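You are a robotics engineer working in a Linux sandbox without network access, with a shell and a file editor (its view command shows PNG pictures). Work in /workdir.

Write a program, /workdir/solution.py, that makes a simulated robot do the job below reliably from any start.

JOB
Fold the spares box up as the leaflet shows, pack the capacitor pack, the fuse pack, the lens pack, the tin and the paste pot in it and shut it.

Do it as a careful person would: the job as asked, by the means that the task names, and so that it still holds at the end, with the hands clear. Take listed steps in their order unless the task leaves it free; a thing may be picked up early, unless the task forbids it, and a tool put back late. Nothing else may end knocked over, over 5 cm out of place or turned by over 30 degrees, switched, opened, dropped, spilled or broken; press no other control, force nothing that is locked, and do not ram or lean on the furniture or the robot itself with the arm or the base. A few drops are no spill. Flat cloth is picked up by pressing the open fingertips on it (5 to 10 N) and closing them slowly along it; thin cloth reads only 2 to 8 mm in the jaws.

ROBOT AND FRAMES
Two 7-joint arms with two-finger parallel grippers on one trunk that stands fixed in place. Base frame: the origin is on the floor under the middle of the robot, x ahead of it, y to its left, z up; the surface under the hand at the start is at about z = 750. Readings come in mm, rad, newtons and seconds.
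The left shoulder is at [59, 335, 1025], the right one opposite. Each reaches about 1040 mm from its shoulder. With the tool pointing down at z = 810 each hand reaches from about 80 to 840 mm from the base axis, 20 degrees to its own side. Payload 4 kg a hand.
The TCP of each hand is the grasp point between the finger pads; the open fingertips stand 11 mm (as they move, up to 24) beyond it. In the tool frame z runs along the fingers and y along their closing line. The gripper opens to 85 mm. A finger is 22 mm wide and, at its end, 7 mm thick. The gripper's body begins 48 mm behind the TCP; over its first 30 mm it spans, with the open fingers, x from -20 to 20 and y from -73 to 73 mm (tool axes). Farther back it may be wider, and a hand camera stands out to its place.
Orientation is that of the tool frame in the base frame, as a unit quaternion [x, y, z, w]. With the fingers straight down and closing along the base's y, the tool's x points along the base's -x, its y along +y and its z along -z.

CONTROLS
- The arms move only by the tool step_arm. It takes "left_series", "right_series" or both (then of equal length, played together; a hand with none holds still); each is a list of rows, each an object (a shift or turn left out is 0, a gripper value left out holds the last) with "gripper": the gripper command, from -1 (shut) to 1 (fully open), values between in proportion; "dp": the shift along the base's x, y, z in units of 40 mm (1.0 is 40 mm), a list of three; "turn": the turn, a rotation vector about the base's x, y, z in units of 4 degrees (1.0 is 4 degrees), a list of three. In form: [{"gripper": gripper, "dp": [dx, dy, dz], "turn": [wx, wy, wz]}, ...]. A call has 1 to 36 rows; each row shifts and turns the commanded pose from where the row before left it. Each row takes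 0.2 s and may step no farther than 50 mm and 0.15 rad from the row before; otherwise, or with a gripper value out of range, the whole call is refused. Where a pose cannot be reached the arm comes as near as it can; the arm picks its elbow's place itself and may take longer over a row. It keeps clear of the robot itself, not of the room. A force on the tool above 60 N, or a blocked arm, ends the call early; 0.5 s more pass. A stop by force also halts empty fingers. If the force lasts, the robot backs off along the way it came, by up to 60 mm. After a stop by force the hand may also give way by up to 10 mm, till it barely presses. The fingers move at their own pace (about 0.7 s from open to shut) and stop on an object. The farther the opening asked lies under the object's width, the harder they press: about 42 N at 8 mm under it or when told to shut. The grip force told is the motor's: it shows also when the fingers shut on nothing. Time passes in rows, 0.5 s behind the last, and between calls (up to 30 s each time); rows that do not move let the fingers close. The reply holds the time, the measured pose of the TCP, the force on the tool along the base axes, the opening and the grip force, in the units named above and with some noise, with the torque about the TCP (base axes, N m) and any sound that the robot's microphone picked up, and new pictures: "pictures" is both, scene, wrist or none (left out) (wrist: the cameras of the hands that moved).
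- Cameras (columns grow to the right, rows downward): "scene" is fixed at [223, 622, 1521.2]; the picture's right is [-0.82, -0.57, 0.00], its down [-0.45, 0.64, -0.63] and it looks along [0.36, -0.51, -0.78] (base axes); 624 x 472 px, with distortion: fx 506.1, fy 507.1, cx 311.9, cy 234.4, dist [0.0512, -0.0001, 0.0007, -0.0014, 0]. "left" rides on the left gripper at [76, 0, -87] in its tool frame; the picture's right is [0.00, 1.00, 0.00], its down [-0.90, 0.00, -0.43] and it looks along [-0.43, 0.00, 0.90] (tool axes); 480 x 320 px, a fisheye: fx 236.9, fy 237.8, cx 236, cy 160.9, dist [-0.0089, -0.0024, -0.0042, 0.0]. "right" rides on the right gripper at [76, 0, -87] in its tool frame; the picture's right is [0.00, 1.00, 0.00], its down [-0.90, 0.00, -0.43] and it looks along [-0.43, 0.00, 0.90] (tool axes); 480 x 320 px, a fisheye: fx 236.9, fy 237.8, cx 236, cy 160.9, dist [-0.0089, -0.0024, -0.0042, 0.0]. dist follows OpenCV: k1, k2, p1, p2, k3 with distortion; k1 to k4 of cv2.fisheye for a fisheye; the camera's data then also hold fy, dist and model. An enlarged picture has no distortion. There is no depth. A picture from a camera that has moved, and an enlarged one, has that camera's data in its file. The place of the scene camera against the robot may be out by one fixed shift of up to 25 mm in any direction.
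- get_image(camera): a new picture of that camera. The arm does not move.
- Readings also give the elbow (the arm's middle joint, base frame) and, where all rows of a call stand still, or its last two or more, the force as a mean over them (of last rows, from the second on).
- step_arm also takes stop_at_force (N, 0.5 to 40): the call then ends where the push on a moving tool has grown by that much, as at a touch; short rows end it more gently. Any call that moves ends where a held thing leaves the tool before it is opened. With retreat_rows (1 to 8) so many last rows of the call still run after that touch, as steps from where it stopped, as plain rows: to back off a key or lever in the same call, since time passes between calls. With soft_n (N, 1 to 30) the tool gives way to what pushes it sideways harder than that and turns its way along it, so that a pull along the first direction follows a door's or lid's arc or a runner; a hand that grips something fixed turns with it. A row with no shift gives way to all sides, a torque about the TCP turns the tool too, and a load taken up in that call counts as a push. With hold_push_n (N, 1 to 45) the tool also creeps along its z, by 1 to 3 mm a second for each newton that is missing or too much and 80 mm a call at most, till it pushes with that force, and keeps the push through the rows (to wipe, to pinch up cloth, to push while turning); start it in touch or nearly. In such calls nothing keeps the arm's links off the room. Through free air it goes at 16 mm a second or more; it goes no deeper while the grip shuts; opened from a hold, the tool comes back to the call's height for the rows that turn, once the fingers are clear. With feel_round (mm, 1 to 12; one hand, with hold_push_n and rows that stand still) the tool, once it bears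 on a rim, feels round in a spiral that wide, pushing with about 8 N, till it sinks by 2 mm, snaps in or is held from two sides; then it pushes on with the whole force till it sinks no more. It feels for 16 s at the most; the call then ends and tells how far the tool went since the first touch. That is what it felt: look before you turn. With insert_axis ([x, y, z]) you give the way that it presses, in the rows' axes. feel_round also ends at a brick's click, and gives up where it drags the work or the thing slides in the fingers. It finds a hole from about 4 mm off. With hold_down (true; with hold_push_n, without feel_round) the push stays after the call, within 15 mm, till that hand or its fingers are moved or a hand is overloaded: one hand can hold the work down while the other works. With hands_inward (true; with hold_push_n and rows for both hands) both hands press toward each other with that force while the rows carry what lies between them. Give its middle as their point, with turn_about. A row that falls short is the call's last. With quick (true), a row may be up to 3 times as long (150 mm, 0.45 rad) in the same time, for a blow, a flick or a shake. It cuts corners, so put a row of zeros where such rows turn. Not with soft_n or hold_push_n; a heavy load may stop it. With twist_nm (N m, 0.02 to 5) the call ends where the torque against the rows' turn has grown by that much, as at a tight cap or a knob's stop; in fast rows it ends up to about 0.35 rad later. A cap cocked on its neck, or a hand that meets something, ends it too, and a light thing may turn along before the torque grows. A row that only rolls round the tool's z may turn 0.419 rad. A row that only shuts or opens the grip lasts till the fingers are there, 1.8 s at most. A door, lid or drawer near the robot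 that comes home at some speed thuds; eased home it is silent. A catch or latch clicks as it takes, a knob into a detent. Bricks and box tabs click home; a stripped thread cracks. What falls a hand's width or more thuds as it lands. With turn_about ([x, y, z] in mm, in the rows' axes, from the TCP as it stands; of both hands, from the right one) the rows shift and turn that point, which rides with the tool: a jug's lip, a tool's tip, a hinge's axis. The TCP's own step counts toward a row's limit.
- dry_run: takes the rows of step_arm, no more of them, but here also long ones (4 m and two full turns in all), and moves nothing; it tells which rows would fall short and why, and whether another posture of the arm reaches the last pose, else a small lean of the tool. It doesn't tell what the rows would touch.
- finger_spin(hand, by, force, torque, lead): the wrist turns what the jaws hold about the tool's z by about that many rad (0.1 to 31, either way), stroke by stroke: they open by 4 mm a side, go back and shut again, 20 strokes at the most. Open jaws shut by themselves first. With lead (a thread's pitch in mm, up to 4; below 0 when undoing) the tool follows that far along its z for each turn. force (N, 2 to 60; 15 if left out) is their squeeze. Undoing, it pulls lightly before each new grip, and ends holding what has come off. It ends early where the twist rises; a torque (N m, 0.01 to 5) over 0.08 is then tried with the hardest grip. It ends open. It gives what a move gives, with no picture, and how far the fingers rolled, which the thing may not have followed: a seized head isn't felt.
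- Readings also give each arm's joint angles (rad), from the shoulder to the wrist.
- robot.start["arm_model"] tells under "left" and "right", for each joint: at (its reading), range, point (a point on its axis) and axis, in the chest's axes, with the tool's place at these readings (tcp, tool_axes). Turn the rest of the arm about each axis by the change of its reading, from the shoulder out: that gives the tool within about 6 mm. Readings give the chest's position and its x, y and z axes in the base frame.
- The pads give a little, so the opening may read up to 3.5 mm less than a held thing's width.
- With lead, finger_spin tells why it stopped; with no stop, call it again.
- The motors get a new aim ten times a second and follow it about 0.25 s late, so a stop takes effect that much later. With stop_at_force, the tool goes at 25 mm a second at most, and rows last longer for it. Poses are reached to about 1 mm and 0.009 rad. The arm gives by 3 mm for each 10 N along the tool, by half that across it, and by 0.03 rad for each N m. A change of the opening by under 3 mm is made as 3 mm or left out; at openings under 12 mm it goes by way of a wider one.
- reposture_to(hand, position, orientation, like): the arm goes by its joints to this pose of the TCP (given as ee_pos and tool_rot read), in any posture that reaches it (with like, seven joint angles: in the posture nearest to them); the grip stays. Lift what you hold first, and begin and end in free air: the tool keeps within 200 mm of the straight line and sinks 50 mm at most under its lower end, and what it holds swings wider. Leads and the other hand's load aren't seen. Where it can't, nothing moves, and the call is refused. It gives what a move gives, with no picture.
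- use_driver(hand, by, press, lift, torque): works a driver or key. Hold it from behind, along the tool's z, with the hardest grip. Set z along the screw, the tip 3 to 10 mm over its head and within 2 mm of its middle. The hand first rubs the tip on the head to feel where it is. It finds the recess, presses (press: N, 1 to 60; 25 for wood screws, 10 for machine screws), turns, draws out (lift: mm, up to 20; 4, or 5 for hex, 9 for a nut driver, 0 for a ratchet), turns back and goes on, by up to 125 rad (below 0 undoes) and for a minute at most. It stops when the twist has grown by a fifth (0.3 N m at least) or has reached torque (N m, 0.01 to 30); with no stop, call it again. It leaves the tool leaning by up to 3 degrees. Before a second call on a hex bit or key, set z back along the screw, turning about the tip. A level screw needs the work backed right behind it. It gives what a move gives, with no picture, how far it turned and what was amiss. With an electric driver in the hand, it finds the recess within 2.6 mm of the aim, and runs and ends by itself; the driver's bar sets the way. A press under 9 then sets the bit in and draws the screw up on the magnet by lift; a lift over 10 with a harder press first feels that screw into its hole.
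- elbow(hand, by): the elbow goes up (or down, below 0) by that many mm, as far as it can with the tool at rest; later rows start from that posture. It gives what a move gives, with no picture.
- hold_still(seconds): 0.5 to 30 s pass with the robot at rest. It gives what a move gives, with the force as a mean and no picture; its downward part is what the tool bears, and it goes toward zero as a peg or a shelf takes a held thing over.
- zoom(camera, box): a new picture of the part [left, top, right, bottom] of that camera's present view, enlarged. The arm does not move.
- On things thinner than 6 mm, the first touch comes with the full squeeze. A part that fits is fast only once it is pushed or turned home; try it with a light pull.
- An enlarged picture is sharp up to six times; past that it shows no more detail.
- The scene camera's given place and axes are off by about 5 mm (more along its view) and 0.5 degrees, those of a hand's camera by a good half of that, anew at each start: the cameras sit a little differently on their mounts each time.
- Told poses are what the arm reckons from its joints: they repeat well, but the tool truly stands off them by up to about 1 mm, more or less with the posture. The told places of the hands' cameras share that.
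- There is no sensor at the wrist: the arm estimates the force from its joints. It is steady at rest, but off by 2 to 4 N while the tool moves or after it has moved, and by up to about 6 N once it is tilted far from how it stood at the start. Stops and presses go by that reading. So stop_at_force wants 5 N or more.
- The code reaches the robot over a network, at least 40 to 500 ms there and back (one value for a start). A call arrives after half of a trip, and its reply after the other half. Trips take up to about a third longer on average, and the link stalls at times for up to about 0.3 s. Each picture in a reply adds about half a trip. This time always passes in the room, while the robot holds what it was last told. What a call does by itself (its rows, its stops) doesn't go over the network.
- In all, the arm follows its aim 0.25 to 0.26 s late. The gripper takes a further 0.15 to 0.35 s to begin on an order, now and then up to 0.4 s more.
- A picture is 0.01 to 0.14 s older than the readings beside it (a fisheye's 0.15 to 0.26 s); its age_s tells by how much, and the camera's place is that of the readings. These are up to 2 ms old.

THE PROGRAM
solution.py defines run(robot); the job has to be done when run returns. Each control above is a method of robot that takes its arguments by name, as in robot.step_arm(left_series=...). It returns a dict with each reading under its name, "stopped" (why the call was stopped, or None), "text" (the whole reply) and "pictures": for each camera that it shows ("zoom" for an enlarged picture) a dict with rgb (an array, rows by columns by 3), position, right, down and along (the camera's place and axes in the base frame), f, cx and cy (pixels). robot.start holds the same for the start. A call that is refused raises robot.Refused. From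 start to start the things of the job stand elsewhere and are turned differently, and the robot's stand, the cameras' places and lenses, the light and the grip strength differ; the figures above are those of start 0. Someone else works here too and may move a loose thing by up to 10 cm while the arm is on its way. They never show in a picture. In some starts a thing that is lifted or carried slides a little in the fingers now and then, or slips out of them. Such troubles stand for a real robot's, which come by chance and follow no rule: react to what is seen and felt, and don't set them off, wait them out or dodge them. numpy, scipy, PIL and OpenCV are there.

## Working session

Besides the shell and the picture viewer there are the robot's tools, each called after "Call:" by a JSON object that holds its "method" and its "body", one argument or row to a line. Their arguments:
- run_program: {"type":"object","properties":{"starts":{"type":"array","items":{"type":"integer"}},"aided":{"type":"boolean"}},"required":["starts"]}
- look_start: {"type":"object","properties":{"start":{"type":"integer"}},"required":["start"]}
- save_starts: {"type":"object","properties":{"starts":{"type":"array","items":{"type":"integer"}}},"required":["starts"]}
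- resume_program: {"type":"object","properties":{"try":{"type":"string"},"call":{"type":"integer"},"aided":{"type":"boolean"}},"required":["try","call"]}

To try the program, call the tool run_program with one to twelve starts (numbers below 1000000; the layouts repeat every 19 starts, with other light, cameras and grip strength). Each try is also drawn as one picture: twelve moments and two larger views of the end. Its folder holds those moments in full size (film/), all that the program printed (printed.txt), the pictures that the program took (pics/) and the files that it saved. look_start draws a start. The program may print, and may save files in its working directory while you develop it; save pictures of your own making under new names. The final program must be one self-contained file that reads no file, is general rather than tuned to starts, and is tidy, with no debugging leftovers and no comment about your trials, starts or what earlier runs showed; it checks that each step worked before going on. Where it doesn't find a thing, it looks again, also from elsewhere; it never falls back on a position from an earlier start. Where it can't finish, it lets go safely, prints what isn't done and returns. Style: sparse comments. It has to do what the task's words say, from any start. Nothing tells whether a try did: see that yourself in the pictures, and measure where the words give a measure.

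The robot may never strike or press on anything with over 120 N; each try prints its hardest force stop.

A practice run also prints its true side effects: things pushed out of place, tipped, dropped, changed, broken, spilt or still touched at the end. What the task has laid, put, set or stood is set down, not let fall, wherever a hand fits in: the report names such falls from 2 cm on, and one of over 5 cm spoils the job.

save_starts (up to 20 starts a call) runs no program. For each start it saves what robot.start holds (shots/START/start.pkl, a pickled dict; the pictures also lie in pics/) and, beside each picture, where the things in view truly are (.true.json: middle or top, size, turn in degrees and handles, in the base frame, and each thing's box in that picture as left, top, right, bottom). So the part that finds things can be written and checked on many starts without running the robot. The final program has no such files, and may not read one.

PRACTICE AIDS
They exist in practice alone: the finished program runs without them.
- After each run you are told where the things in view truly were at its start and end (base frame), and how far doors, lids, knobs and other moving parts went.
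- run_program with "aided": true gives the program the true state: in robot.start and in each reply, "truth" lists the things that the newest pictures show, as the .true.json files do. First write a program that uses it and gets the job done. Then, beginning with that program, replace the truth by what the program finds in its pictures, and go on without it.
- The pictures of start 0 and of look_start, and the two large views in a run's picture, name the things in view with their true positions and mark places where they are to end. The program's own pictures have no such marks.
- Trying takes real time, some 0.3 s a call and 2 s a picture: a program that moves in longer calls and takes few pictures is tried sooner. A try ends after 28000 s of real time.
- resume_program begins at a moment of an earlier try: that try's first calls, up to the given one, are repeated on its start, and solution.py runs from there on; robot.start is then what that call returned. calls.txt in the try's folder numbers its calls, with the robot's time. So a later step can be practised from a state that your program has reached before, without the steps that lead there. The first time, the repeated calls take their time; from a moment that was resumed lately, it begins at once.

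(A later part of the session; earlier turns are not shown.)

```bash
cd /workdir/src && cat see.py
```

```text
# ---------------------------------------------------------------- the blank, in its own frame: x along the front, y toward the lid

BASE_X, BASE_Y, WALL, THICK = 101.5, 71.5, 45.0, 3.0
LID_END, TUCK = 249.5, 37.0


def strip(y0, y1, half0, half1):
    return [(-half0, y0), (half0, y0), (half1, y1), (-half1, y1)]


INNER_EDGE = [(96, -165), (74, -165), (73, -168), (40, -168), (39, -165)]
# name: parent, a point of the crease, the bearing from the crease into the panel, outline
PANELS = {
    'base': ('table', (0, 71.5), -90, strip(-BASE_Y, BASE_Y, BASE_X, BASE_X)),
    'front wall': ('base', (0, -71.5), -90, strip(-71.5, -116.5, 102.5, 102.5)),
    'wall top': ('front wall', (0, -116.5), -90, strip(-116.5, -123.3, 98, 98)),
    'inner wall': ('wall top', (0, -123.3), -90, [(98.5, -123.3), *INNER_EDGE, *[(-x, y) for x, y in INNER_EDGE[::-1]], (-98.5, -123.3)]),
    'back wall': ('base', (0, 71.5), 90, strip(71.5, 116.5, 101.5, 101.5)),
    'lid': ('back wall', (0, 116.5), 90, strip(116.5, LID_END, 97, 97)),
    'flap': ('lid', (0, LID_END), 90, strip(LID_END, LID_END + TUCK, 92, 80.5)),
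}
for _side in (-1, 1):
    for _name, _parent, _crease, _out, _outline in (
            ('side', 'base', (101.5, 0), 90 - 90 * _side, [(101.5, -68.5), (146.5, -68.5), (146.5, 68.5), (101.5, 68.5)]),
            ('front ear', ('side', _side), (124, -68), -90, [(104.5, -68), (144.5, -68), (144.5, -106), (135, -126), (104.5, -126)]),
            ('back ear', ('side', _side), (124, 68), 90, [(104.5, 68), (144.5, 68), (144.5, 102), (135, 121.5), (104.5, 121.5)]),
            ('wing', 'lid', (97, 214), 90 - 90 * _side,
             [(97, 123), (105, 124), (115, 133), (125, 148), (133.5, 163), (133.5, 229), (97, 245)])):
        PANELS[_name, _side] = (_parent, (_side * _crease[0], _crease[1]), _out, [(_side * x, y) for x, y in _outline])


def along_outline(outline, step=9):
    """Points along an outline, and the direction of the outline at each."""
    corners = np.array([(*p, THICK / 2) for p in outline])
    points, directions = [], []
    for a, b in zip(corners, np.roll(corners, -1, axis=0)):
        length = np.linalg.norm(b - a)
        count = int(np.ceil(length / step))
        points += [a + (b - a) * (i + 0.5) / count for i in range(count)]
        directions += [(b - a) / length] * count
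    return np.array(points), np.array(directions)


OUTLINES = {name: along_outline(panel[3]) for name, panel in PANELS.items()}


def placements(frame, angles):
    """For each panel, the matrix and offset that take its flat points into the room."""
    placed = {'table': (frame.axes, frame.origin)}
    for name, (parent, crease, out, _) in PANELS.items():
        axes, origin = placed[parent]
        hinge = np.array([*crease, THICK / 2])
        fold = cv2.Rodrigues(heading(out - 90) * np.radians(angles.get(name, 0)))[0]
        placed[name] = (axes @ fold, origin + axes @ (hinge - fold @ hinge))
    return placed


def carry(placement, points):
    return points @ placement[0].T + placement[1]


# ---------------------------------------------------------------- pictures

MOUNT = np.array([76.3, 0, -86])
PAD_HEEL = np.array([11, 0, -36.6])
MAT, CELL = 410.0, 5.0
MAP_X, MAP_Y = np.arange(60, 1000, CELL), np.arange(-560, 720, CELL)


def sample(image, pixels):
    flat = pixels.reshape(-1, 2).astype(np.float32)
    padded = np.resize(flat, (len(flat) // 256 + 1, 256, 2))
    values = cv2.remap(image, padded, None, cv2.INTER_LINEAR)
    return values.reshape(-1, *image.shape[2:])[:len(flat)].reshape(*pixels.shape[:-1], *image.shape[2:])


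def ramp(value, zero, one):
    return np.clip((value - zero) / (one - zero), 0, 1)


def tints(rgb, blur):
    """How much redder than green, how much greener than blue, and how bright each pixel is."""
    level = np.log(cv2.GaussianBlur(rgb, (0, 0), blur) + 3)
    return level[..., 0] - level[..., 1], level[..., 1] - level[..., 2], np.exp(level[..., 1])


class Camera:
    """What has been learnt of a hand camera: its error of place and its colour cast."""

    def __init__(self, hand):
        self.hand = hand
        self.error = np.zeros(6)
        self.gain = self.heel = None

    def balance(self, pictures):
        rgb = np.vstack([p['rgb'] for p in pictures]).astype(np.float32)
        red, yellow, light = tints(rgb, 1.5)
        pale = (np.abs(red - 0.08) < 0.2) & (np.abs(yellow - 0.06) < 0.17) & (light > 0.5 * np.percentile(light, 95)) & (rgb.max(axis=2) < 250)
        white = np.median(rgb[pale], axis=0) if pale.sum() > 2000 else np.ones(3, np.float32)
        self.gain = white[1] / white

    def find_heel(self, pictures):
        """The pixel where the gap between the shut pads ends: a mark whose place on the tool is known."""
        light = np.log(np.mean([p['rgb'] for p in pictures], axis=(0, 3)) + 10).astype(np.float32)
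        pads = np.zeros((21, 33), np.float32)
        pads[:14, 3:30], pads[:14, 15:18] = 1, [0.6, 0, 0.6]
        left, top = int(pictures[0]['cx']) - 50, int(pictures[0]['cy']) + 25
        match = cv2.matchTemplate(light[top:top + 80, left:left + 100], cv2.GaussianBlur(pads, (0, 0), 0.8), cv2.TM_CCOEFF_NORMED)
        _, score, _, corner = cv2.minMaxLoc(cv2.resize(match, None, fx=8, fy=8, interpolation=cv2.INTER_CUBIC))
        self.heel = (np.array(corner) - 3.5) / 8 + [left + 16, top + 13.5] if score > 0.6 else None


class View:
    def __init__(self, picture, poses, camera):
        self.camera = camera
        hand = poses[camera.hand]
        self.position = tcp_of(hand) + rotation_of(hand).apply(MOUNT)
        self.axes = np.array([picture[key] for key in ('right', 'down', 'along')], float)
        self.focus = np.array([picture['f'], picture['fy']])
        self.centre = np.array([picture['cx'], picture['cy']])
        self.lens = [*picture['dist'][3::-1], 1]
        self.rgb = picture['rgb'].astype(np.float32) * camera.gain
        self.red, self.yellow, self.light = tints(self.rgb, 1.0)
        self.card = (ramp(self.yellow - 0.7 * self.red, 0.04, 0.11) * ramp(self.red, 0.03, 0.08) * ramp(self.red, 0.45, 0.35)
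                     * ramp(self.yellow, 0.95, 0.75) * ramp(self.light, 20, 35))
        self.clear = self.unhidden(poses)
        lit = self.light[(self.card > 0.5) & (self.clear > 0)]
        self.trust = self.clear * ramp(self.light / (np.percentile(lit, 70) if len(lit) else 1), 0.3, 0.45)
        self.heel = hand[:3] + rotation_of(hand).apply(PAD_HEEL)

    def project(self, points, error=None):
        error = self.camera.error if error is None else error
        d = ((points - self.position) @ self.axes.T - error[:3]) @ cv2.Rodrigues(np.radians(error[3:]))[0]
        off = np.hypot(d[..., 0], d[..., 1]) + 1e-9
        angle = np.arctan2(off, d[..., 2])
        angle = np.where(angle < 1.3, angle * np.polyval(self.lens, angle ** 2), angle)
        return self.centre + self.focus * d[..., :2] * (angle / off)[..., None]

    def unhidden(self, poses):
        mask = np.zeros(self.light.shape, np.uint8)
        cv2.circle(mask, tuple(int(c) for c in self.centre), int(0.97 * self.focus[0]), 1, -1)
        mask[:2], mask[-2:], mask[:, :2], mask[:, -2:] = 0, 0, 0, 0
        for hand in HANDS:
            centres, radii = balls(hand, poses[hand])
            for pixel, distance, radius in zip(self.project(centres), np.linalg.norm(centres - self.position, axis=1), radii):
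                if distance > 1.8 * radius:
                    cv2.circle(mask, (int(pixel[0]), int(pixel[1])), int(1.1 * self.focus[0] * np.arcsin(radius / distance)), 0, -1)
        return mask.astype(np.float32)

    def shadow(self, placed):
        """The pixels that the card covers when its panels lie as placed."""
        mask = np.zeros(self.light.shape, np.uint8)
        for name, (points, _) in OUTLINES.items():
            for face in (-THICK / 2, THICK / 2):
                cv2.fillPoly(mask, [(self.project(carry(placed[name], points + face * UP)) * 16).astype(np.int32)], 1, shift=4)
        return mask.astype(np.float32)

    def edges(self, placed, reach):
        """Points of the card's silhouette, each with its normal and the pixel where that edge is seen."""
        shadow, found, expected = self.shadow(placed), {}, 0
        steps = np.arange(-reach - 3, reach + 3.1, 0.5)
        for name, (points, directions) in OUTLINES.items():
            at = self.project(carry(placed[name], points))
            normal = (self.project(carry(placed[name], points + directions)) - at) @ [[0, 1], [-1, 0]]
            normal /= np.linalg.norm(normal, axis=1, keepdims=True) + 1e-9
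            normal *= np.sign(np.sum(normal * (at - at.mean(axis=0)), axis=1, keepdims=True))
            top = np.sum((self.project(carry(placed[name], points + THICK / 2 * UP)) - at) * normal, axis=1)
            points = points + np.where(top > 0, 0.5, -0.2)[:, None] * THICK * UP
            at = self.project(carry(placed[name], points))
            line = at[:, None] + steps[:, None] * normal[:, None]
            covered = sample(shadow, line)
            keep = ((covered[:, steps >= 3].max(axis=1) < 0.5) & (covered[:, np.abs(steps + 2.5) < 1].min(axis=1) > 0.5)
                    & (sample(self.clear, line).min(axis=1) > 0.99))
            if not keep.any():
                continue
            expected += keep.sum()
            card, colour = sample(self.card, line[keep]), sample(self.rgb, line[keep])
            drop = card[:, :-12] - card[:, 12:]
            slope = np.linalg.norm(colour[:, 7:-5] - colour[:, 5:-7], axis=2)
            peak = np.argmax(slope * (drop > 0.5), axis=1)
            near = np.abs(np.arange(slope.shape[1]) - peak[:, None]) <= 3
            weight = near * slope ** 2 + 1e-9
            offset = weight @ steps[6:-6] / weight.sum(axis=1)
            seen = drop[np.arange(len(peak)), peak] > 0.5
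            if seen.any():
                found[name] = (points[keep][seen], normal[keep][seen], (at[keep] + offset[:, None] * normal[keep])[seen])
        return found, expected


def mosaic(views, image_of, height, unseen):
    """A map of the table's plane at that height, as the mean over the views."""
    grid = np.stack([*np.meshgrid(MAP_X, MAP_Y, indexing='ij'), np.full((len(MAP_X), len(MAP_Y)), TABLE + height)], axis=-1)
    total, weight = 1e-3 * unseen, 1e-3
    for view in views:
        pixels = view.project(grid)
        steep = ((view.position[2] - TABLE) / np.linalg.norm(grid - view.position, axis=2)) ** 4 * sample(view.clear, pixels)
        total, weight = total + steep * sample(image_of(view).astype(np.float32), pixels), weight + steep
    return total / weight


def search(views, angles, yaws):
    """The pose, on a coarse grid, at which most of the card's panels lie on card-coloured pixels."""
    placed = placements(WORLD, angles)
    points = np.vstack([carry(placed[name], p[::3] + 0.08 * (p.mean(axis=0) - p[::3])) for name, (p, _) in OUTLINES.items()])
    heights = np.round((points[:, 2] - TABLE) / 14) * 14
    layers = {h: np.pad(cv2.blur(mosaic(views, lambda v: v.card, h, 0.6), (2, 2)), 70).astype(np.float32) for h in set(heights)}
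    best = (-1, None)
    for yaw in yaws:
        cells = np.round(turn_z(yaw).apply(points)[:, :2] / CELL).astype(int) + 70
        score = sum(layers[h][i:i + len(MAP_X), j:j + len(MAP_Y)] for h, (i, j) in zip(heights, cells)) / len(points)
        i, j = np.unravel_index(score.argmax(), score.shape)
        if score[i, j] > best[0]:
            best = (score[i, j], Frame(MAP_X[i], MAP_Y[j], yaw))
    return best[1]


def fit(views, frame, angles, cameras=(), reaches=(12, 6, 3), drift=8):
    """Fits the pose, the folded creases and the cameras' errors to the silhouettes.

    Returns the pose, the angles and the share of the silhouette that was found where it then belongs."""
    start = np.concatenate([frame.origin[:2], [frame.yaw], list(angles.values()), *[c.error for c in cameras]])
    doubt = np.concatenate([[drift, drift, drift / 3], [4] * len(angles), [3, 3, 6, 0.3, 0.3, 0.3] * len(cameras)])

    def unpack(x):
        errors = dict(zip(cameras, x[3 + len(angles):].reshape(-1, 6)))
        return Frame(*x[:3]), dict(zip(angles, x[3:])), errors

    def misses(x):
        frame, angles, errors = unpack(x)
        placed, parts = placements(frame, angles), [np.zeros(0)]
        for view, (found, _) in zip(views, edges):
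            if found:
                points = np.vstack([carry(placed[name], edge[0]) for name, edge in found.items()])
                normals, pixels = (np.vstack([edge[k] for edge in found.values()]) for k in (1, 2))
                parts.append(np.sum((view.project(points, errors.get(view.camera)) - pixels) * normals, axis=1))
        return np.concatenate(parts)

    def strains(x):
        errors = unpack(x)[2]
        heels = [(np.mean([v.project(v.heel, errors[c]) for v in views if v.camera is c], axis=0) - c.heel) / 0.2
                 for c in cameras if c.heel is not None]
        return np.concatenate([(x - start) / doubt, *heels])

    def linearised(function, x):
        value = function(x)
        return value, np.array([(function(x + step) - value) / 0.05 for step in 0.05 * np.eye(len(x))])

    x = start.copy()
    for reach in reaches:
        edges = [view.edges(placements(*unpack(x)[:2]), reach) for view in views]
        for _ in range(3):
            (miss, slopes), (strain, springs) = linearised(misses, x), linearised(strains, x)
            weighted = slopes / (1 + (miss / (0.3 * reach)) ** 2)
            x = x - np.linalg.solve(weighted @ slopes.T + springs @ springs.T, weighted @ miss + springs @ strain)
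        for camera, error in unpack(x)[2].items():
            camera.error = error
    return *unpack(x)[:2], np.sum(np.abs(misses(x)) < 2) / max(40, sum(count for _, count in edges))


def likeliest(views, frame, angles, choices):
    """The angles, as expected or changed by one of the choices, at which the card best covers what is card-coloured."""
    def cover(choice):
        placed = placements(frame, {**angles, **choice})
        surprise = sum(abs(angle - angles.get(name, 0)) for name, angle in choice.items())
        return sum(np.sum((v.card - 0.5) * v.trust * v.shadow(placed)) for v in views) - 2 * surprise

    return {**angles, **max([{}, *choices], key=cover)}


def interpret(views, frame, angles, doubts, **options):
    """As fit; each doubt is a list of ways that some of the creases may stand."""
    if doubts:
        frame = fit(views, frame, angles, **options)[0]
    for choices in doubts:
        angles = likeliest(views, frame, angles, choices)
    return fit(views, frame, angles, **options)


def sweep(name, low, high):
    return [{name: angle} for angle in range(low, high + 1, 7)]


def on_table(view):
    pale = (np.abs(view.red) < 0.12) & (np.abs(view.yellow) < 0.16) & (view.clear > 0)
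    return pale & (view.light > 0.5 * np.percentile(view.light[pale], 80)) if pale.any() else pale


def on_mat(view):
    return (np.abs(view.red - 0.22) < 0.11) & (np.abs(view.yellow - 0.14) < 0.13) & (view.card < 0.3) & (view.light > 25)


def cells_of(points):
    return (np.clip(np.round((points[..., 0] - MAP_X[0]) / CELL), 0, len(MAP_X) - 1).astype(int),
            np.clip(np.round((points[..., 1] - MAP_Y[0]) / CELL), 0, len(MAP_Y) - 1).astype(int))


class Room:
    """Maps of the distance to the nearest thing on the table (gap), and to that or to the table's near edge (free).

    The leaflet stands behind the mat and is as pale as the table, so nothing beyond the mat's far edge counts as free."""

    def __init__(self, views, frame, angles):
        def distance(blocked):
            return CELL * (cv2.distanceTransform(1 - blocked, cv2.DIST_L2, 5) - cv2.distanceTransform(blocked, cv2.DIST_L2, 5))

        mat = mosaic(views, on_mat, 0, 0)
        blank = mosaic(views, lambda v: cv2.dilate(v.shadow(placements(frame, angles)), np.ones((9, 9))), 0, 0)
        blocked = cv2.medianBlur(np.uint8((mat + mosaic(views, on_table, 0, 0) < 0.5) & (blank < 0.5)), 3)
        blocked = cv2.morphologyEx(blocked, cv2.MORPH_OPEN, np.ones((2, 2)))
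        rows = np.flatnonzero(cv2.morphologyEx(np.uint8(mat > 0.7), cv2.MORPH_OPEN, np.ones((4, 4))).sum(axis=1) > 5)
        self.far = MAP_X[rows[-1]] if len(rows) else MAP_X[-1]
        blocked[MAP_X > self.far + 30] = 1
        self.free = distance(blocked)
        blocked[MAP_X < self.far - MAT] = 0
        self.gap = distance(blocked)
```

```bash
cd /workdir/src && cat fold.py
```

```text
# ---------------------------------------------------------------- working on the box, with poses in its frame

SURVEY = {LEFT: pose((500, 260, TABLE + 280), -10), RIGHT: pose((500, -40, TABLE + 280), 34)}
HOVER = 75


class Bench:
    """The two hands, and what is known of the box and the table."""

    def __init__(self, robot):
        self.arms = Arms(robot)
        self.cameras = {h: Camera(h) for h in HANDS}
        self.frame, self.angles, self.doubts = WORLD, {}, []
        self.room = self.holder = self.held_at = None

    def go(self, hand, *way, **options):
        return self.arms.go(hand, *map(self.frame.place, way), **options)

    def travel(self, targets, height=HOVER):
        self.arms.travel({h: self.frame.place(s) for h, s in targets.items()}, height)

    def tip(self, hand):
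        return self.frame.local(self.arms.measured(hand)[:3])

    def force(self, hand):
        return self.arms.force(hand) @ self.frame.axes

    def shift(self, hand, step, **options):
        return self.arms.go(hand, moved(self.arms.goal[hand], self.frame.axes @ step), **options)

    def park(self, *hands):
        self.arms.travel({h: PARKED[h] for h in hands}, 150)

    def comfort(self, hand, s):
        """The margin, in mm, that a pose in the room has to the arm's limits and to the leaflet leaning behind the mat."""
        centres, radii = balls(hand, s)
        return min(ease(hand, s), np.min(self.room.far + 50 + 0.25 * (centres[:, 2] - TABLE) - centres[:, 0] - radii))

    def look(self, *hands):
        return [View(*self.arms.look(h), self.cameras[h]) for h in hands]

    def survey(self, ahead=0):
        """Pictures all round from high above the table."""
        self.arms.travel({h: moved(self.arms.goal[h], opening=0) for h in HANDS}, 150)
        turns = {h: 1 if self.arms.goal[h][3] > SURVEY[h][3] else -1 for h in HANDS}
        shots = {h: [] for h in HANDS}
        for camera in (120, 0, -120):
            self.arms.travel({h: SURVEY[h] + [ahead, 0, 0, turns[h] * camera, 0, 0, 0] for h in HANDS}, 150)
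            for h in HANDS:
                shots[h].append(self.arms.look(h))
        for h, camera in self.cameras.items():
            if camera.gain is None:
                camera.balance([picture for picture, _ in shots[h]])
                camera.find_heel([picture for picture, _ in shots[h]])
        return [View(*shot, self.cameras[h]) for h in HANDS for shot in shots[h]]

    def find_box(self):
        for ahead in (0, -90, 70):
            views = self.survey(ahead)
            yaws = self.frame.yaw + np.arange(-60, 61, 4) if self.room and not ahead else range(-180, 180, 4)
            cameras = [] if self.room else list(self.cameras.values())
            frame, angles, share = interpret(views, search(views, self.angles, yaws), self.angles, self.doubts, cameras=cameras)
            if share > 0.65:
                self.frame, self.angles, self.doubts = frame, angles, []
                self.room = self.room or Room(views, frame, angles)
                return
        raise Trouble('the box is not to be seen')

    def locate(self, *hands):
        """Looks at the box from where the hands are, and settles the doubts about its creases."""
        views = self.look(*hands)
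        for hand in set(hands) - {self.holder}:
            self.arms.true_up(hand)
        best = interpret(views, self.frame, self.angles, self.doubts, drift=3 if self.holder else 8)
        if best[2] < 0.7:
            wide = interpret(views, self.frame, self.angles, self.doubts, reaches=(28, 18, 10, 6, 3), drift=15)
            best = wide if wide[2] > best[2] + 0.15 else best
        if best[2] < 0.45:
            raise Trouble('the box is not where it was')
        self.frame, self.angles, self.doubts = *best[:2], []

    def approach(self, targets, height=HOVER):
        """Brings the hands over those poses and makes sure that the box is still under them."""
        before = self.frame
        self.travel({h: at_height(s, max(s[2], height)) for h, s in targets.items()}, height)
        self.locate(*targets)
        if distance_between(self.frame, before) > 30:
            raise Trouble('the box has been moved')

    def press(self, hand, target, newtons):
        """Presses straight down at the target and stays there."""
        self.go(hand, moved(target, 10 * UP))
        free = self.arms.force(hand)
        self.holder, self.held_at = hand, target
        self.go(hand, moved(target, 3 * UP), moved(target, -2 * UP), moved(target, -0.3 * newtons * UP), speed=6)
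        for _ in range(3):
            excess = self.arms.force(hand) - free - newtons * UP
            if np.abs(excess).max() < 4:
                break
            self.arms.go(hand, moved(self.arms.goal[hand], excess * [0.5, 0.5, 0.42]), speed=5)

    def hold(self, hand, target, work, newtons=35):
        """One hand holds the box down, with the other over its work."""
        if self.holder == hand and self.held_at is target:
            self.approach({OTHER[hand]: work})
        else:
            self.release()
            self.approach({hand: target, OTHER[hand]: work})
            self.press(hand, target, newtons)

    def release(self):
        if self.holder:
            self.shift(self.holder, 30 * UP, speed=15)
            self.holder = None

    def let_go(self):
        """Opens what pinches the card and takes the hands away, the one that holds the box last."""
        for hand in sorted(HANDS, key=lambda h: h == self.holder):
            with suppress(Trouble):
                if self.arms.goal[hand][6] < 1.8 < self.arms.opening(hand) < 22:
                    self.arms.grip(hand, self.arms.opening(hand) + 20)
                self.arms.go(hand, at_height(self.arms.goal[hand], max(self.arms.goal[hand][2], TABLE + 130)), speed=20)
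        self.holder = None
        with suppress(Trouble):
            self.park(*HANDS)

    def lean_on_edge(self, hand, point, out, camera, newtons):
        """Sets the shut fingers on the table beside an edge of the flat card and leans them on it.

        Returns their pose at the edge, and how far beyond it they are sent to press with that force."""
        def beside(gap, z):
            return pose(np.array([*point, z]) + heading(out) * (FINGER + gap), camera)

        self.go(hand, beside(6, 12))
        free = self.force(hand)
        self.go(hand, beside(6, 4), beside(6, -2.5), speed=5)
        low = max(self.tip(hand)[2], -1.5) - 2.5
        if low > -0.8:
            raise Trouble('a finger came down on something')
        edge, depth = 0, 10
        self.go(hand, beside(4, low + 1))
        for _ in range(2):
            sent = edge - depth
            self.go(hand, beside(sent, low), speed=3.5)
            edge = (self.tip(hand)[:2] - point) @ heading(out)[:2] - FINGER
            depth = newtons * np.clip((edge - sent) / max(1, (self.force(hand) - free) @ heading(out)), 0.48, 0.95)
        return beside(edge, low), depth

    def break_crease(self, hand, flap):
        """Presses on a flat panel's edge and draws it up by friction, after which the edge stays a little raised."""
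        start, depth = self.lean_on_edge(hand, flap.at(flap.length - FINGER, 0)[:2], bearing(flap.out), flap.camera, 19)
        free = flap.finger(start)[0] - flap.length
        way = [flap.at(free + (flap.length - depth) * cos(a) - THICK * sin(a), start[2] + (flap.length - 3) * sin(a))
               for a in np.linspace(0, 38, 11)]
        self.go(hand, *way, speed=4)
        z = way[-1][2]
        self.go(hand, flap.at(flap.length + 4, z), flap.at(flap.length + 7, z - 6), flap.at(flap.length + 6, 2), speed=12)

    def ease_off(self, hand, flap, angle):
        back = [flap.pushing(a, 0) for a in np.linspace(angle, 0.47 * angle, 5)]
        self.go(hand, *back, moved(back[-1], 5 * flap.out + 25 * UP), moved(back[-1], 5 * flap.out + 65 * UP), speed=20)

    def pry(self, hand, point, top):
        """Presses on the side edge of a long flat panel and swings it up by friction; returns the fingers' pose at an angle."""
        start, depth = self.lean_on_edge(hand, point, 180, 0, 13)
        end = np.sign(point[1])
        radius = abs(point[1]) - BASE_Y - THICK

        def swung(a):
            return moved(start, (depth, end * radius * (cos(a) - 1), radius * sin(a)))

        self.go(hand, *map(swung, range(0, 31, 5)), speed=0.05 * radius)
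        self.go(hand, *map(swung, np.linspace(38, top, 7)), speed=0.12 * radius)
        return swung


class Flap:
    """A flat panel, worked with the narrow side of the shut fingers; u runs outward from its crease."""

    def __init__(self, crease, out, length, camera):
        self.crease, self.out, self.length, self.camera = np.array([*crease, 0.0]), heading(out), length, camera

    def at(self, u, z):
        return pose(self.crease + self.out * (u + FINGER) + z * UP, self.camera)

    def finger(self, tip):
        return (tip[:3] - self.crease) @ self.out - FINGER, tip[2]

    def pushing(self, angle, newtons):
        """Where the fingers are sent to hold the panel at that angle."""
        radius = self.length if angle <= 90 else self.length - 12
        u = radius * cos(angle) + THICK / 2 * sin(angle)
        z = THICK / 2 * (1 - cos(angle)) + radius * sin(angle)
        if angle <= 90:
            z = np.clip(z - 9, 0.5, self.length - 12)
        return self.at(u - GIVE * newtons * (1 if angle < 90 else sin(angle)), z + 0.3 * newtons * min(0, cos(angle)))


def ear_pose(side, end, angle, z=9, gap=0.0):
    """The shut fingers against the outer face of an ear; side is its sign in x, end its sign in y."""
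    along = np.array([-side * sin(angle), end * cos(angle), 0])
    normal = np.array([side * cos(angle), end * sin(angle), 0])
    return pose(np.array([side * 105, end * 68, z]) + 36 * along + (THICK / 2 + np.abs(normal) @ [FINGER, 7, 0] + gap) * normal)


def across(y, z, opening=0.0):
    return pose((0, y, z), opening=opening)


def jaws(front, back):
    """The open hand with its two fingertips at these places (y, z) in the box's middle plane."""
    gap = np.subtract(back, front)
    return pose((0, *(front + gap / 2)), 0, (0, -bearing(gap)), np.linalg.norm(gap))


def under_lid(angle):
    """The left hand behind the end of the lid, which stands at that angle together with the back wall."""
    radius, slant = LID_END - BASE_Y - 1, min(22, 90 - angle)
    y = BASE_Y + radius * cos(angle) + THICK / 2 * sin(angle) - 18 * sin(slant)
    z = radius * sin(angle) + THICK / 2 * (1 - cos(angle)) - 18 * cos(slant)
    return on_edge((0, y, z), 90, 90, 22, upper=True)


def on_lid(slope, along, gap=0.0):
    """The left hand on the lid, which stands at that slope over the box."""
    out = THICK / 2 + gap
    point = (0, BASE_Y - along * cos(slope) + out * sin(slope), WALL + THICK / 2 + along * sin(slope) + out * cos(slope))
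    return on_edge(point, 90, 90, 28, upper=True)


def from_front(y, z, lean=8):
    return on_edge((0, y, z), 90, -90, lean, upper=True)


def on_flap(slope, angle, push=0.0):
    """The right hand on the flap, folded by that angle from the lid; it pushes toward the lid's hinge."""
    droop = angle - slope
    y = 1 - 133 * cos(slope) - 19 * cos(droop) - THICK / 2 * sin(droop)
    z = 133 * sin(slope) - 19 * sin(droop) + THICK / 2 * cos(droop)
    scale = 1 - push / np.hypot(y, z)
    return from_front(BASE_Y + scale * y, WALL + THICK / 2 + scale * z)
```

```bash
cd /workdir/src && cat job.py
```

```text
# ---------------------------------------------------------------- the job

FLAT = {'front wall': 0, 'wall top': 0, 'inner wall': 0}
PRIED = {'front wall': 32, 'wall top': 0, 'inner wall': 0}
CURLED = {'front wall': 52, 'wall top': 57, 'inner wall': 32}
LOCKED = {'front wall': 90, 'wall top': 85, 'inner wall': 95}
SHUT = {'back wall': 88, 'lid': 92, 'flap': 86}
HOLD_FROM_BACK = on_edge((-20, 27, THICK), 95, 95, 28)
HOLD_FROM_FRONT = on_edge((0, 35, THICK), 0, -90, 15)
HOLD_WALL_TOP = pose((0, -68, 48), 0, (0, -15))
VIEW, WATCH = pose((20, -120, 120)), pose((0, 260, 190))
ATTEMPTS = 4


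class Folding(Bench):
    def angle(self, name):
        return self.angles.get(name, 0)

    def raised_sides(self):
        return [side for side in (-1, 1) if self.angle(('side', side)) > 70]

    def plan_side(self):
        """The side, hand and poses with the widest margins of reach, of room and between the hands."""
        options = []
        for side, hand, camera, y in itertools.product({-1, 1} - set(self.raised_sides()), HANDS, (0, 180), (-20, 20)):
            flap = Flap((side * BASE_X, y), 90 - 90 * side, WALL, camera)
            way = [self.frame.place(s) for s in (flap.at(WALL + 6, 0), flap.pushing(151, 15), flap.at(10, 100))]
            own = min(2 * self.room.free[cells_of(way[0])] + 30, *(self.comfort(hand, s) for s in way))
            for away in range(-180, 180, 20):
                hold = on_edge((-30 * side, -1.25 * y, THICK), away, away, 25)
                held = self.frame.place(hold)
                margins = [own, self.comfort(OTHER[hand], held), *(2 * clearance({hand: s, OTHER[hand]: held}) for s in way)]
                options.append((min(margins) + 0.1 * np.mean(margins), side, hand, flap, hold))
        return max(options, key=lambda option: option[0])[1:]

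    def raise_side(self, count):
        if len(self.raised_sides()) >= count:
            return
        side, hand, flap, hold = self.plan_side()
        self.hold(OTHER[hand], hold, flap.at(WALL + 6, 0))
        ears = ('front ear', side), ('back ear', side)
        self.doubts = [[{('side', side): a, ears[0]: 0, ears[1]: 0} for a in range(0, 95, 10)], *[sweep(ear, -63, 14) for ear in ears]]
        self.break_crease(hand, flap)
        # Card springs back by two fifths, so the side is folded well over and kept there for a while.
        over, aim = 151, 154
        self.go(hand, *[flap.pushing(a, 6) for a in np.linspace(12, 130, 13)], flap.pushing(140, 9), flap.pushing(aim, 15), speed=9)
        for _ in range(2):
            u, z = flap.finger(self.tip(hand))
            short = over - 2.6 - bearing((u, z - THICK / 2))
            if abs(short) > 1:
                aim += np.clip(1.4 * short, -8, 8)
                self.go(hand, flap.pushing(aim, 15))
        self.arms.wait(6)
        self.ease_off(hand, flap, over)
        self.angles.update({('side', side): 94, ears[0]: -40, ears[1]: -40})
        self.locate(hand)
        if side not in self.raised_sides():
            raise Trouble('the side did not stay up')

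    def slide_to_site(self, slack=15):
        """Takes the box by a side and slides it to where both hands can work on it."""
        site = best_site(self.room)
        for _ in range(3):
            if distance_between(self.frame, site) < slack:
                return
            self.release()
            way = [self.frame, *slide_way(self.room, self.frame, site)]
            options = []
            for side, hand, camera in itertools.product(self.raised_sides(), HANDS, (-90, 90)):
                grip = pose((side * BASE_X, 0, 20), camera)
                poses = [unwind(hand, frame.place(grip)) for frame in way]
                margins = np.minimum.accumulate([self.comfort(hand, b) if abs(b[3] - a[3]) < 90 else -1 for a, b in zip(poses[:1] + poses, poses)])
                options.append((int(np.sum(margins > 0)), margins[-1], hand, grip))
            count, _, hand, grip = max(options, key=lambda option: option[:2])
            if count < 2:
                raise Trouble('the box cannot be slid')
            self.park(OTHER[hand])
            self.approach({hand: moved(grip, opening=30)})
            self.go(hand, moved(grip, opening=30), speed=15)
            if not 0.8 < self.arms.grip(hand, 0) < 8:
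                raise Trouble('the side is not in the jaws')
            self.arms.go(hand, *[frame.place(moved(grip, 1.5 * UP)) for frame in [self.frame, *way[1:count]]], speed=15, spin=4)
            self.frame = way[count - 1]
            self.go(hand, grip)
            self.arms.grip(hand, 30)
            self.go(hand, moved(grip, 100 * UP, 30), moved(grip, 100 * UP), speed=25)
            self.locate(hand)

    def fold_ear(self, side, end):
        name = ('front ear' if end < 0 else 'back ear', side)
        hand = RIGHT if end < 0 else LEFT
        if self.angle(name) > 65:
            return
        start = self.angle(name) - 12
        ready = ear_pose(side, end, start, 7, 6)
        if end < 0:
            self.hold(LEFT, HOLD_FROM_BACK, ready)
        else:
            self.hold(RIGHT, HOLD_WALL_TOP, ready, 25)
        self.doubts = [sweep(name, -56, 112)]
        self.go(hand, ready, speed=25)
        # The finger rises where the ear's tip passes the slot, so that friction keeps the tip from dropping in.
        self.go(hand, *[ear_pose(side, end, a, np.interp(a, (55, 118, 145), (7, 17, 9))) for a in np.linspace(start, 155, 18)], speed=12)
        back = [ear_pose(side, end, a, np.interp(a, (85, 130), (14, 9))) for a in np.linspace(155, 65, 6)]
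        self.go(hand, *back, at_height(back[-1], 75), pose((side * 120 - 45, end * 96, 100)), speed=25)
        self.angles.update({name: 83, ('side', side): 86 if end < 0 else 90})
        self.locate(hand)
        if self.angle(name) < 65:
            raise Trouble('the ear did not stay in')

    def lift_front(self):
        if self.angle('front wall') > 14:
            return
        self.hold(LEFT, HOLD_FROM_BACK, pose((-113, -154, 0)))
        self.doubts = [sweep('front wall', 0, 56)]
        swung = self.pry(RIGHT, (-96.2, -154), 80)
        self.go(RIGHT, moved(swung(80), (-20, 0, 0)), pose((-115, -130, 100)), VIEW, speed=35)
        self.angles.update(PRIED)
        self.locate(RIGHT)
        if self.angle('front wall') < 14:
            raise Trouble('the front wall did not come up')

    def curl_front(self):
        """Squares the sides, stands the front wall against them and breaks its two upper creases over the ears."""
        if self.angle('wall top') > 30:
            return
        self.hold(LEFT, HOLD_FROM_BACK, pose((-122, -45, 32)))
        self.doubts = [[FLAT, PRIED, CURLED]]
        for side in (-1, 1):
            self.travel({RIGHT: pose((side * 122, -45, 32))})
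            self.go(RIGHT, pose((side * 110.5, -45, 32)), speed=4)
            self.go(RIGHT, pose((side * 120, -45, 32)))
            self.angles['side', side] = 91

        def behind(a, below=10):
            return across(-BASE_Y - 6 - 93.5 * cos(a) - THICK / 2 * sin(a), THICK / 2 + 93.5 * sin(a) - below)

        start = min(self.angle('front wall') - 8, 30)
        self.travel({RIGHT: moved(behind(start), (0, -12, 0))})
        self.go(RIGHT, *map(behind, np.linspace(start, 56, 6)), behind(64, 12), behind(72, 15), behind(80, 18), across(-80, 76), speed=10)
        curl = (-68, 76), (-58, 73), (-49, 62), (-46, 47), (-48, 36), (-50, 29), (-54, 24), (-54, 19), (-55, 14)
        self.go(RIGHT, *[across(*point) for point in curl], speed=6)
        self.arms.wait(2)
        self.go(RIGHT, across(-44, 30), across(-40, 70), across(-50, 100), speed=15)
        self.go(RIGHT, VIEW)
        self.angles.update(CURLED)
        self.locate(RIGHT)
        if self.angle('wall top') < 30:
            raise Trouble('the front wall did not curl over')

    def lock_front(self):
        """One finger stands the front wall up while the other rolls the inner wall down; a pinch takes the tabs to their slots."""
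        if self.angle('front wall') > 80:
            return
        self.hold(LEFT, HOLD_FROM_BACK, jaws((-135, 75), (-72, 105)))
        self.doubts = [[LOCKED, CURLED]]
        self.go(RIGHT, jaws((-135, 60), (-82, 116)), jaws((-112, 24), (-60, 82)))
        self.go(RIGHT, jaws((-71, 28), (-22, 82)), speed=10)
        self.go(RIGHT, jaws((-71, 28), (-27, 56)), speed=5, spin=5)
        self.go(RIGHT, jaws((-71, 28), (-32, 35)), jaws((-71, 25), (-42, 25)), speed=3, spin=4)
        self.go(RIGHT, across(-57, 21, 36), across(-57, 7, 36), speed=6)
        self.go(RIGHT, across(-60, 7, 26), across(-64, 7, 16), speed=1.5)
        self.go(RIGHT, *[across(-68, 7)] * 6)
        pinched = self.arms.opening(RIGHT)
        self.arms.grip(RIGHT, pinched + 20)
        self.go(RIGHT, across(-68, 100, pinched + 20), VIEW)
        self.angles.update(LOCKED if pinched < 13 else CURLED)
        self.locate(RIGHT)
        if self.angle('front wall') < 80:
            raise Trouble('the tabs are not in their slots')

    def seat_tabs(self):
        self.hold(RIGHT, HOLD_WALL_TOP, pose((-140, 110, 0)), 25)
        if self.tip(RIGHT)[2] > 51:
            raise Trouble('the tabs did not go home')

    def lift_back(self):
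        if self.angle('back wall') > 20:
            return
        self.hold(RIGHT, HOLD_FROM_FRONT, pose((-108, 258, 0)))
        self.doubts = [sweep('back wall', 0, 56)]
        swung = self.pry(LEFT, (-91.5, 258), 93)
        self.go(LEFT, *map(swung, np.linspace(85, 42, 6)), speed=25)
        self.go(LEFT, moved(swung(42), (-25, 0, 0)), moved(swung(42), (-25, 0, 60)))
        self.angles.update({'back wall': 42, 'lid': 0, ('back ear', -1): 87, ('back ear', 1): 87})
        self.locate(LEFT)
        if self.angle('back wall') < 20:
            raise Trouble('the back wall did not come up')

    @staticmethod
    def inside_lid(angle):
        return on_edge((0, BASE_Y + 80 * cos(angle) - THICK / 2 * sin(angle), 80 * sin(angle) + THICK / 2 * (1 + cos(angle))), -20, -90, 27)

    def pin_lid(self):
        """Presses the lid flat on the table, which tips the box back."""
        self.release()
        rest = self.angle('back wall') + self.angle('lid')
        self.approach({RIGHT: self.inside_lid(rest + 15), LEFT: pose((-170, 215, 150))}, 100)
        self.go(RIGHT, self.inside_lid(rest + 15))
        self.go(RIGHT, *map(self.inside_lid, np.linspace(rest + 10, 7, 7)), speed=10)
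        self.press(RIGHT, self.inside_lid(0), 35)
        self.angles.update({'base': rest - 8, 'back wall': rest - 8})
        self.doubts = [[{'base': a, 'back wall': a} for a in range(0, 50, 5)]]
        self.locate(LEFT)

    def note_lid_free(self):
        if self.angles.pop('base', None) is not None:
            self.angles.update({'back wall': 26, 'lid': 7})
            self.doubts = [sweep('back wall', 0, 56), *[doubt for doubt in self.doubts if 'base' not in doubt[0]]]

    def unpin_lid(self):
        if 'base' in self.angles:
            self.travel({LEFT: WATCH})
            self.go(RIGHT, *map(self.inside_lid, np.linspace(0, 60, 9)), speed=8)
            self.holder = None
            self.go(RIGHT, pose((20, 20, 150)))
            self.note_lid_free()
            self.locate(*HANDS)

    def fold_tuck(self, name):
        """Folds a wing or the flap of the lid."""
        _, crease, out, _ = PANELS[name]
        flap = Flap(crease, out, TUCK - 0.5, out % 180)
        over, seconds, rest = (105, 0, 50) if name == 'flap' else (160, 5, 92)
        if self.angle(name) > rest - 20:
            return
        if 'base' not in self.angles:
            self.pin_lid()
        self.approach({LEFT: flap.at(TUCK + 6, 0)})
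        self.doubts = [sweep(name, 0, 119)]
        self.break_crease(LEFT, flap)
        self.go(LEFT, *[flap.pushing(a, 4) for a in np.linspace(12, over, over // 9)], speed=9)
        if seconds:
            self.arms.wait(seconds)
        self.ease_off(LEFT, flap, over)
        self.angles[name] = rest
        self.locate(LEFT)
        if self.angle(name) < rest - 20:
            raise Trouble('it did not stay folded')

    def is_shut(self):
        return self.angle('back wall') + self.angle('lid') > 174

    def shut_lid(self):
        if self.is_shut():
            return
        end = carry(placements(WORLD, self.angles)['lid'], np.array([0, LID_END, 0]))
        start = max(bearing((end[1] - BASE_Y, end[2] - TABLE)) - 11, 7)
        guard = from_front(-67.8, 51, 30)
        self.approach({RIGHT: guard, LEFT: moved(under_lid(start), (0, 50, 40))}, 110)
        self.doubts = [[{'back wall': min(a, 88) - 7 * (a < 95), 'lid': max(a - 88, 7)} for a in range(12, 181, 7)]]
        self.go(RIGHT, moved(guard, (0, -5, 9)))
        self.holder = RIGHT
        self.go(RIGHT, moved(guard, (0, 3, -5.5)), speed=4)
        self.go(LEFT, moved(under_lid(start), (0, 30, 20)), under_lid(start))
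        self.go(LEFT, *map(under_lid, np.linspace(start + 5, 89, 10)), speed=20)
        self.go(LEFT, on_lid(85, 110), on_lid(77, 95), on_lid(68, 80), on_lid(60, 65), on_lid(52, 55), speed=12)
        self.go(LEFT, on_lid(45, 48, -1), on_lid(37, 40, -1.5), on_lid(30, 32, -2), on_lid(28, 17, -3), speed=6)
        self.shift(LEFT, -6 * UP, speed=4)
        self.holder = LEFT
        self.go(RIGHT, moved(guard, (0, -6, 8)), from_front(-100, 70, 30), from_front(-100, 115), moved(on_flap(28, 48), 8 * UP))
        tuck = (28, 48), (26, 48), (26, 50, 2), (26, 60, 3), (26, 75, 3), (25, 90, 3), (25, 104, 3), (20, 104, 3), (17, 104, 3), (14, 104, 3), (10, 100, 3)
        self.go(RIGHT, *[on_flap(*stage) for stage in tuck], speed=4)
        self.shift(RIGHT, (0, -12, 1), speed=6)
        self.go(RIGHT, from_front(-70, 85), from_front(-42, 82), speed=20)
        self.go(RIGHT, from_front(-43, 60), from_front(-44, 44), speed=4, stop_at_force=20)
        self.arms.wait(3)
        self.go(LEFT, on_lid(28, 17, 8), pose((0, 150, 140), 90))
        self.holder = None
        self.go(RIGHT, from_front(-44, 65), pose((0, -60, 140), 90))
        self.angles.update(SHUT)
        self.locate(*HANDS)
        if not self.is_shut():
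            raise Trouble('the lid did not stay shut')


# ---------------------------------------------------------------- packing

LOOKOUTS = [pose((500, y, TABLE + 170), camera) for y, camera in ((-330, 90), (-150, 90), (30, 90), (-20, -60), (-180, -70), (-330, -90))]
LOW_CARRY, HIGH_CARRY = 38, 57  # heights of a carried thing's underside: over the other things, and over the box's wall


class Job(Folding):
    def __init__(self, robot):
        super().__init__(robot)
        self.places = {}

    def notice(self, views):
        for name in THINGS:
            score, place = max((spot(view, name) for view in views), key=lambda found: found[0])
            if score > 0.42:
                self.places[name] = place

    def seek(self, name):
        for index in range(0, len(LOOKOUTS), 2):
            if name not in self.places:
                views = []
                for lookout in LOOKOUTS[index:index + 2]:
                    self.arms.travel({RIGHT: lookout}, 150)
                    views += self.look(RIGHT)
                self.notice(views)
        if name not in self.places:
            raise Trouble(f'the {name} is not to be seen')

    def is_packed(self, name):
        return name in self.places and np.abs(self.frame.local(self.places[name].origin)[:2] - THINGS[name][1]).max() < 12

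    def plan_grip(self, name):
        """The pose across the thing's width with most room for the fingers and the arm, and its lean toward the camera."""
        place, width = self.places[name], THINGS[name][0][0]
        options = []
        for turn, lean in itertools.product(range(0, 360, 15 if is_round(name) else 180), (0, -12, 12, -24, 24)):
            camera = place.yaw + turn
            grip = pose(place.world(14 * UP), camera, lean * heading(camera), width + 22)
            fingers = Frame(*grip[:2], camera).world([(x, side * (width / 2 + y), 0) for x in (-11, 11) for y in (10, 22) for side in (-1, 1)])
            walls = np.abs((np.abs(self.frame.local(fingers)[:, :2]) - (BASE_X, 68)).max(axis=1)) - 6
            room = np.min([walls, *[outside(other, at.local(fingers) @ [1, 1j, 0]) for other, at in self.places.items() if other != name]])
            margins = min(room, 10) + min(ease(RIGHT, grip), 20) + 0.2 * min(self.comfort(RIGHT, grip), 20)
            options.append((margins - 0.4 * abs(lean) - 0.02 * abs(wrap(camera - self.arms.goal[RIGHT][3])), grip, lean))
        return max(options, key=lambda option: option[0])[1:]

    def hover_over(self, name):
        """Brings the right hand over the thing, following it if it has been moved."""
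        for _ in range(4):
            self.seek(name)
            grip, _ = self.plan_grip(name)
            self.arms.travel({RIGHT: moved(at_height(grip, TABLE + HOVER), -20 * heading(grip[3]))}, 100)
            before = self.places.pop(name)
            self.notice(self.look(RIGHT))
            self.arms.true_up(RIGHT)
            if name in self.places and np.linalg.norm(self.places[name].origin - before.origin) < 20:
                return
        raise Trouble(f'the {name} is not where it was seen')

    def set_down(self, target, opening):
        self.arms.go(RIGHT, moved(target, 28 * UP), speed=20)
        self.arms.go(RIGHT, moved(target, -6 * UP), speed=4, stop_at_force=8)
        if self.arms.measured(RIGHT)[2] > target[2] + 15:
            raise Trouble('something lies in the way')
        self.arms.grip(RIGHT, opening)
        self.arms.go(RIGHT, at_height(self.arms.goal[RIGHT], TABLE + 95), speed=25)

    def carry_in(self, name, lean):
        (width, _, _), (x, y), _ = THINGS[name]
        taken = self.arms.goal[RIGHT]
        hang = taken[2] - TABLE - UNDER_THINGS

        def held(y, underside):
            return pose((x, y, underside + hang), 90, (0, lean))

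        low = LOW_CARRY if self.frame.local(taken[:3])[1] < -120 else HIGH_CARRY
        self.arms.go(RIGHT, at_height(taken, TABLE + low + hang), self.frame.place(held(-125, low)), speed=25)
        self.locate(*HANDS)
        if self.arms.opening(RIGHT) < width - 10:
            raise Trouble(f'the {name} slipped out')
        self.go(RIGHT, held(-125, low), held(-115, HIGH_CARRY), held(y, HIGH_CARRY), speed=25)
        self.set_down(self.frame.place(held(y, THICK)), width + 10)

    def pack(self, name):
        if self.is_packed(name):
            return
        self.travel({LEFT: WATCH}, 150)
        self.hover_over(name)
        if self.is_packed(name):
            return
        grip, lean = self.plan_grip(name)
        width = THINGS[name][0][0]
        del self.places[name]
        self.arms.travel({RIGHT: moved(grip, 26 * UP)}, HOVER)
        if self.arms.go(RIGHT, grip, speed=5, stop_at_force=10):
            raise Trouble(f'a finger came down on something beside the {name}')
        if self.arms.grip(RIGHT, 0) < width - 10:
            raise Trouble(f'the {name} is not in the jaws')
        taken = self.arms.goal[RIGHT]
        try:
            self.carry_in(name, lean)
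        except Trouble:
            if self.arms.goal[RIGHT][6] == 0 and self.arms.opening(RIGHT) >= width - 10:
                self.arms.travel({RIGHT: moved(taken, 28 * UP)}, HOVER)
                self.set_down(taken, grip[6])
            raise
        self.shift(RIGHT, (0, -25, 0))
        self.notice(self.look(RIGHT))
        if not self.is_packed(name):
            raise Trouble(f'the {name} is not in its place')

    def check_packing(self):
        self.travel({LEFT: WATCH, RIGHT: pose((0, -35, 120), 90, opening=85)}, 120)
        self.locate(*HANDS)
        self.places.clear()
        self.notice(self.look(RIGHT))
        for name in THINGS:
            self.pack(name)

    def steps(self):
        yield 'finding the box', self.find_box
        yield 'raising the sides', partial(self.raise_side, 1)
        yield 'raising the sides', self.slide_to_site
        yield 'raising the sides', partial(self.raise_side, 2)
        for side in (1, -1):
            yield 'folding the front ears in', partial(self.fold_ear, side, -1)
        yield 'raising the front wall', self.lift_front
        yield 'rolling the front wall over', self.curl_front
        yield 'putting the tabs in their slots', self.lock_front
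        yield 'putting the tabs in their slots', self.seat_tabs
        for side in (-1, 1):
            yield 'folding the back ears in', partial(self.fold_ear, side, 1)
        yield 'raising the back wall', self.lift_back
        for name in (('wing', -1), ('wing', 1), 'flap'):
            yield 'folding the wings and the flap', partial(self.fold_tuck, name)
        yield 'folding the wings and the flap', self.unpin_lid
        for name in THINGS:
            yield f'packing the {name}', partial(self.pack, name)
        yield 'checking the packing', self.check_packing
        yield 'shutting the lid', self.shut_lid

    def recover(self):
        self.let_go()
        self.note_lid_free()
        self.find_box()
        if self.raised_sides() and self.angle('lid') < 45:
            self.slide_to_site(45)

    def persist(self, step):
        for attempt in range(ATTEMPTS):
            try:
                if attempt:
                    self.recover()
                return step()
            except Trouble:
                if attempt == ATTEMPTS - 1:
                    raise


def run(robot):
    job = Job(robot)
    steps = list(job.steps())
    for index, (_, step) in enumerate(steps):
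        try:
            job.persist(step)
        except Trouble as trouble:
            print(f'Stopped: {trouble}. Not done:', ', '.join(dict.fromkeys(name for name, _ in steps[index:])))
            break
    job.let_go()
```

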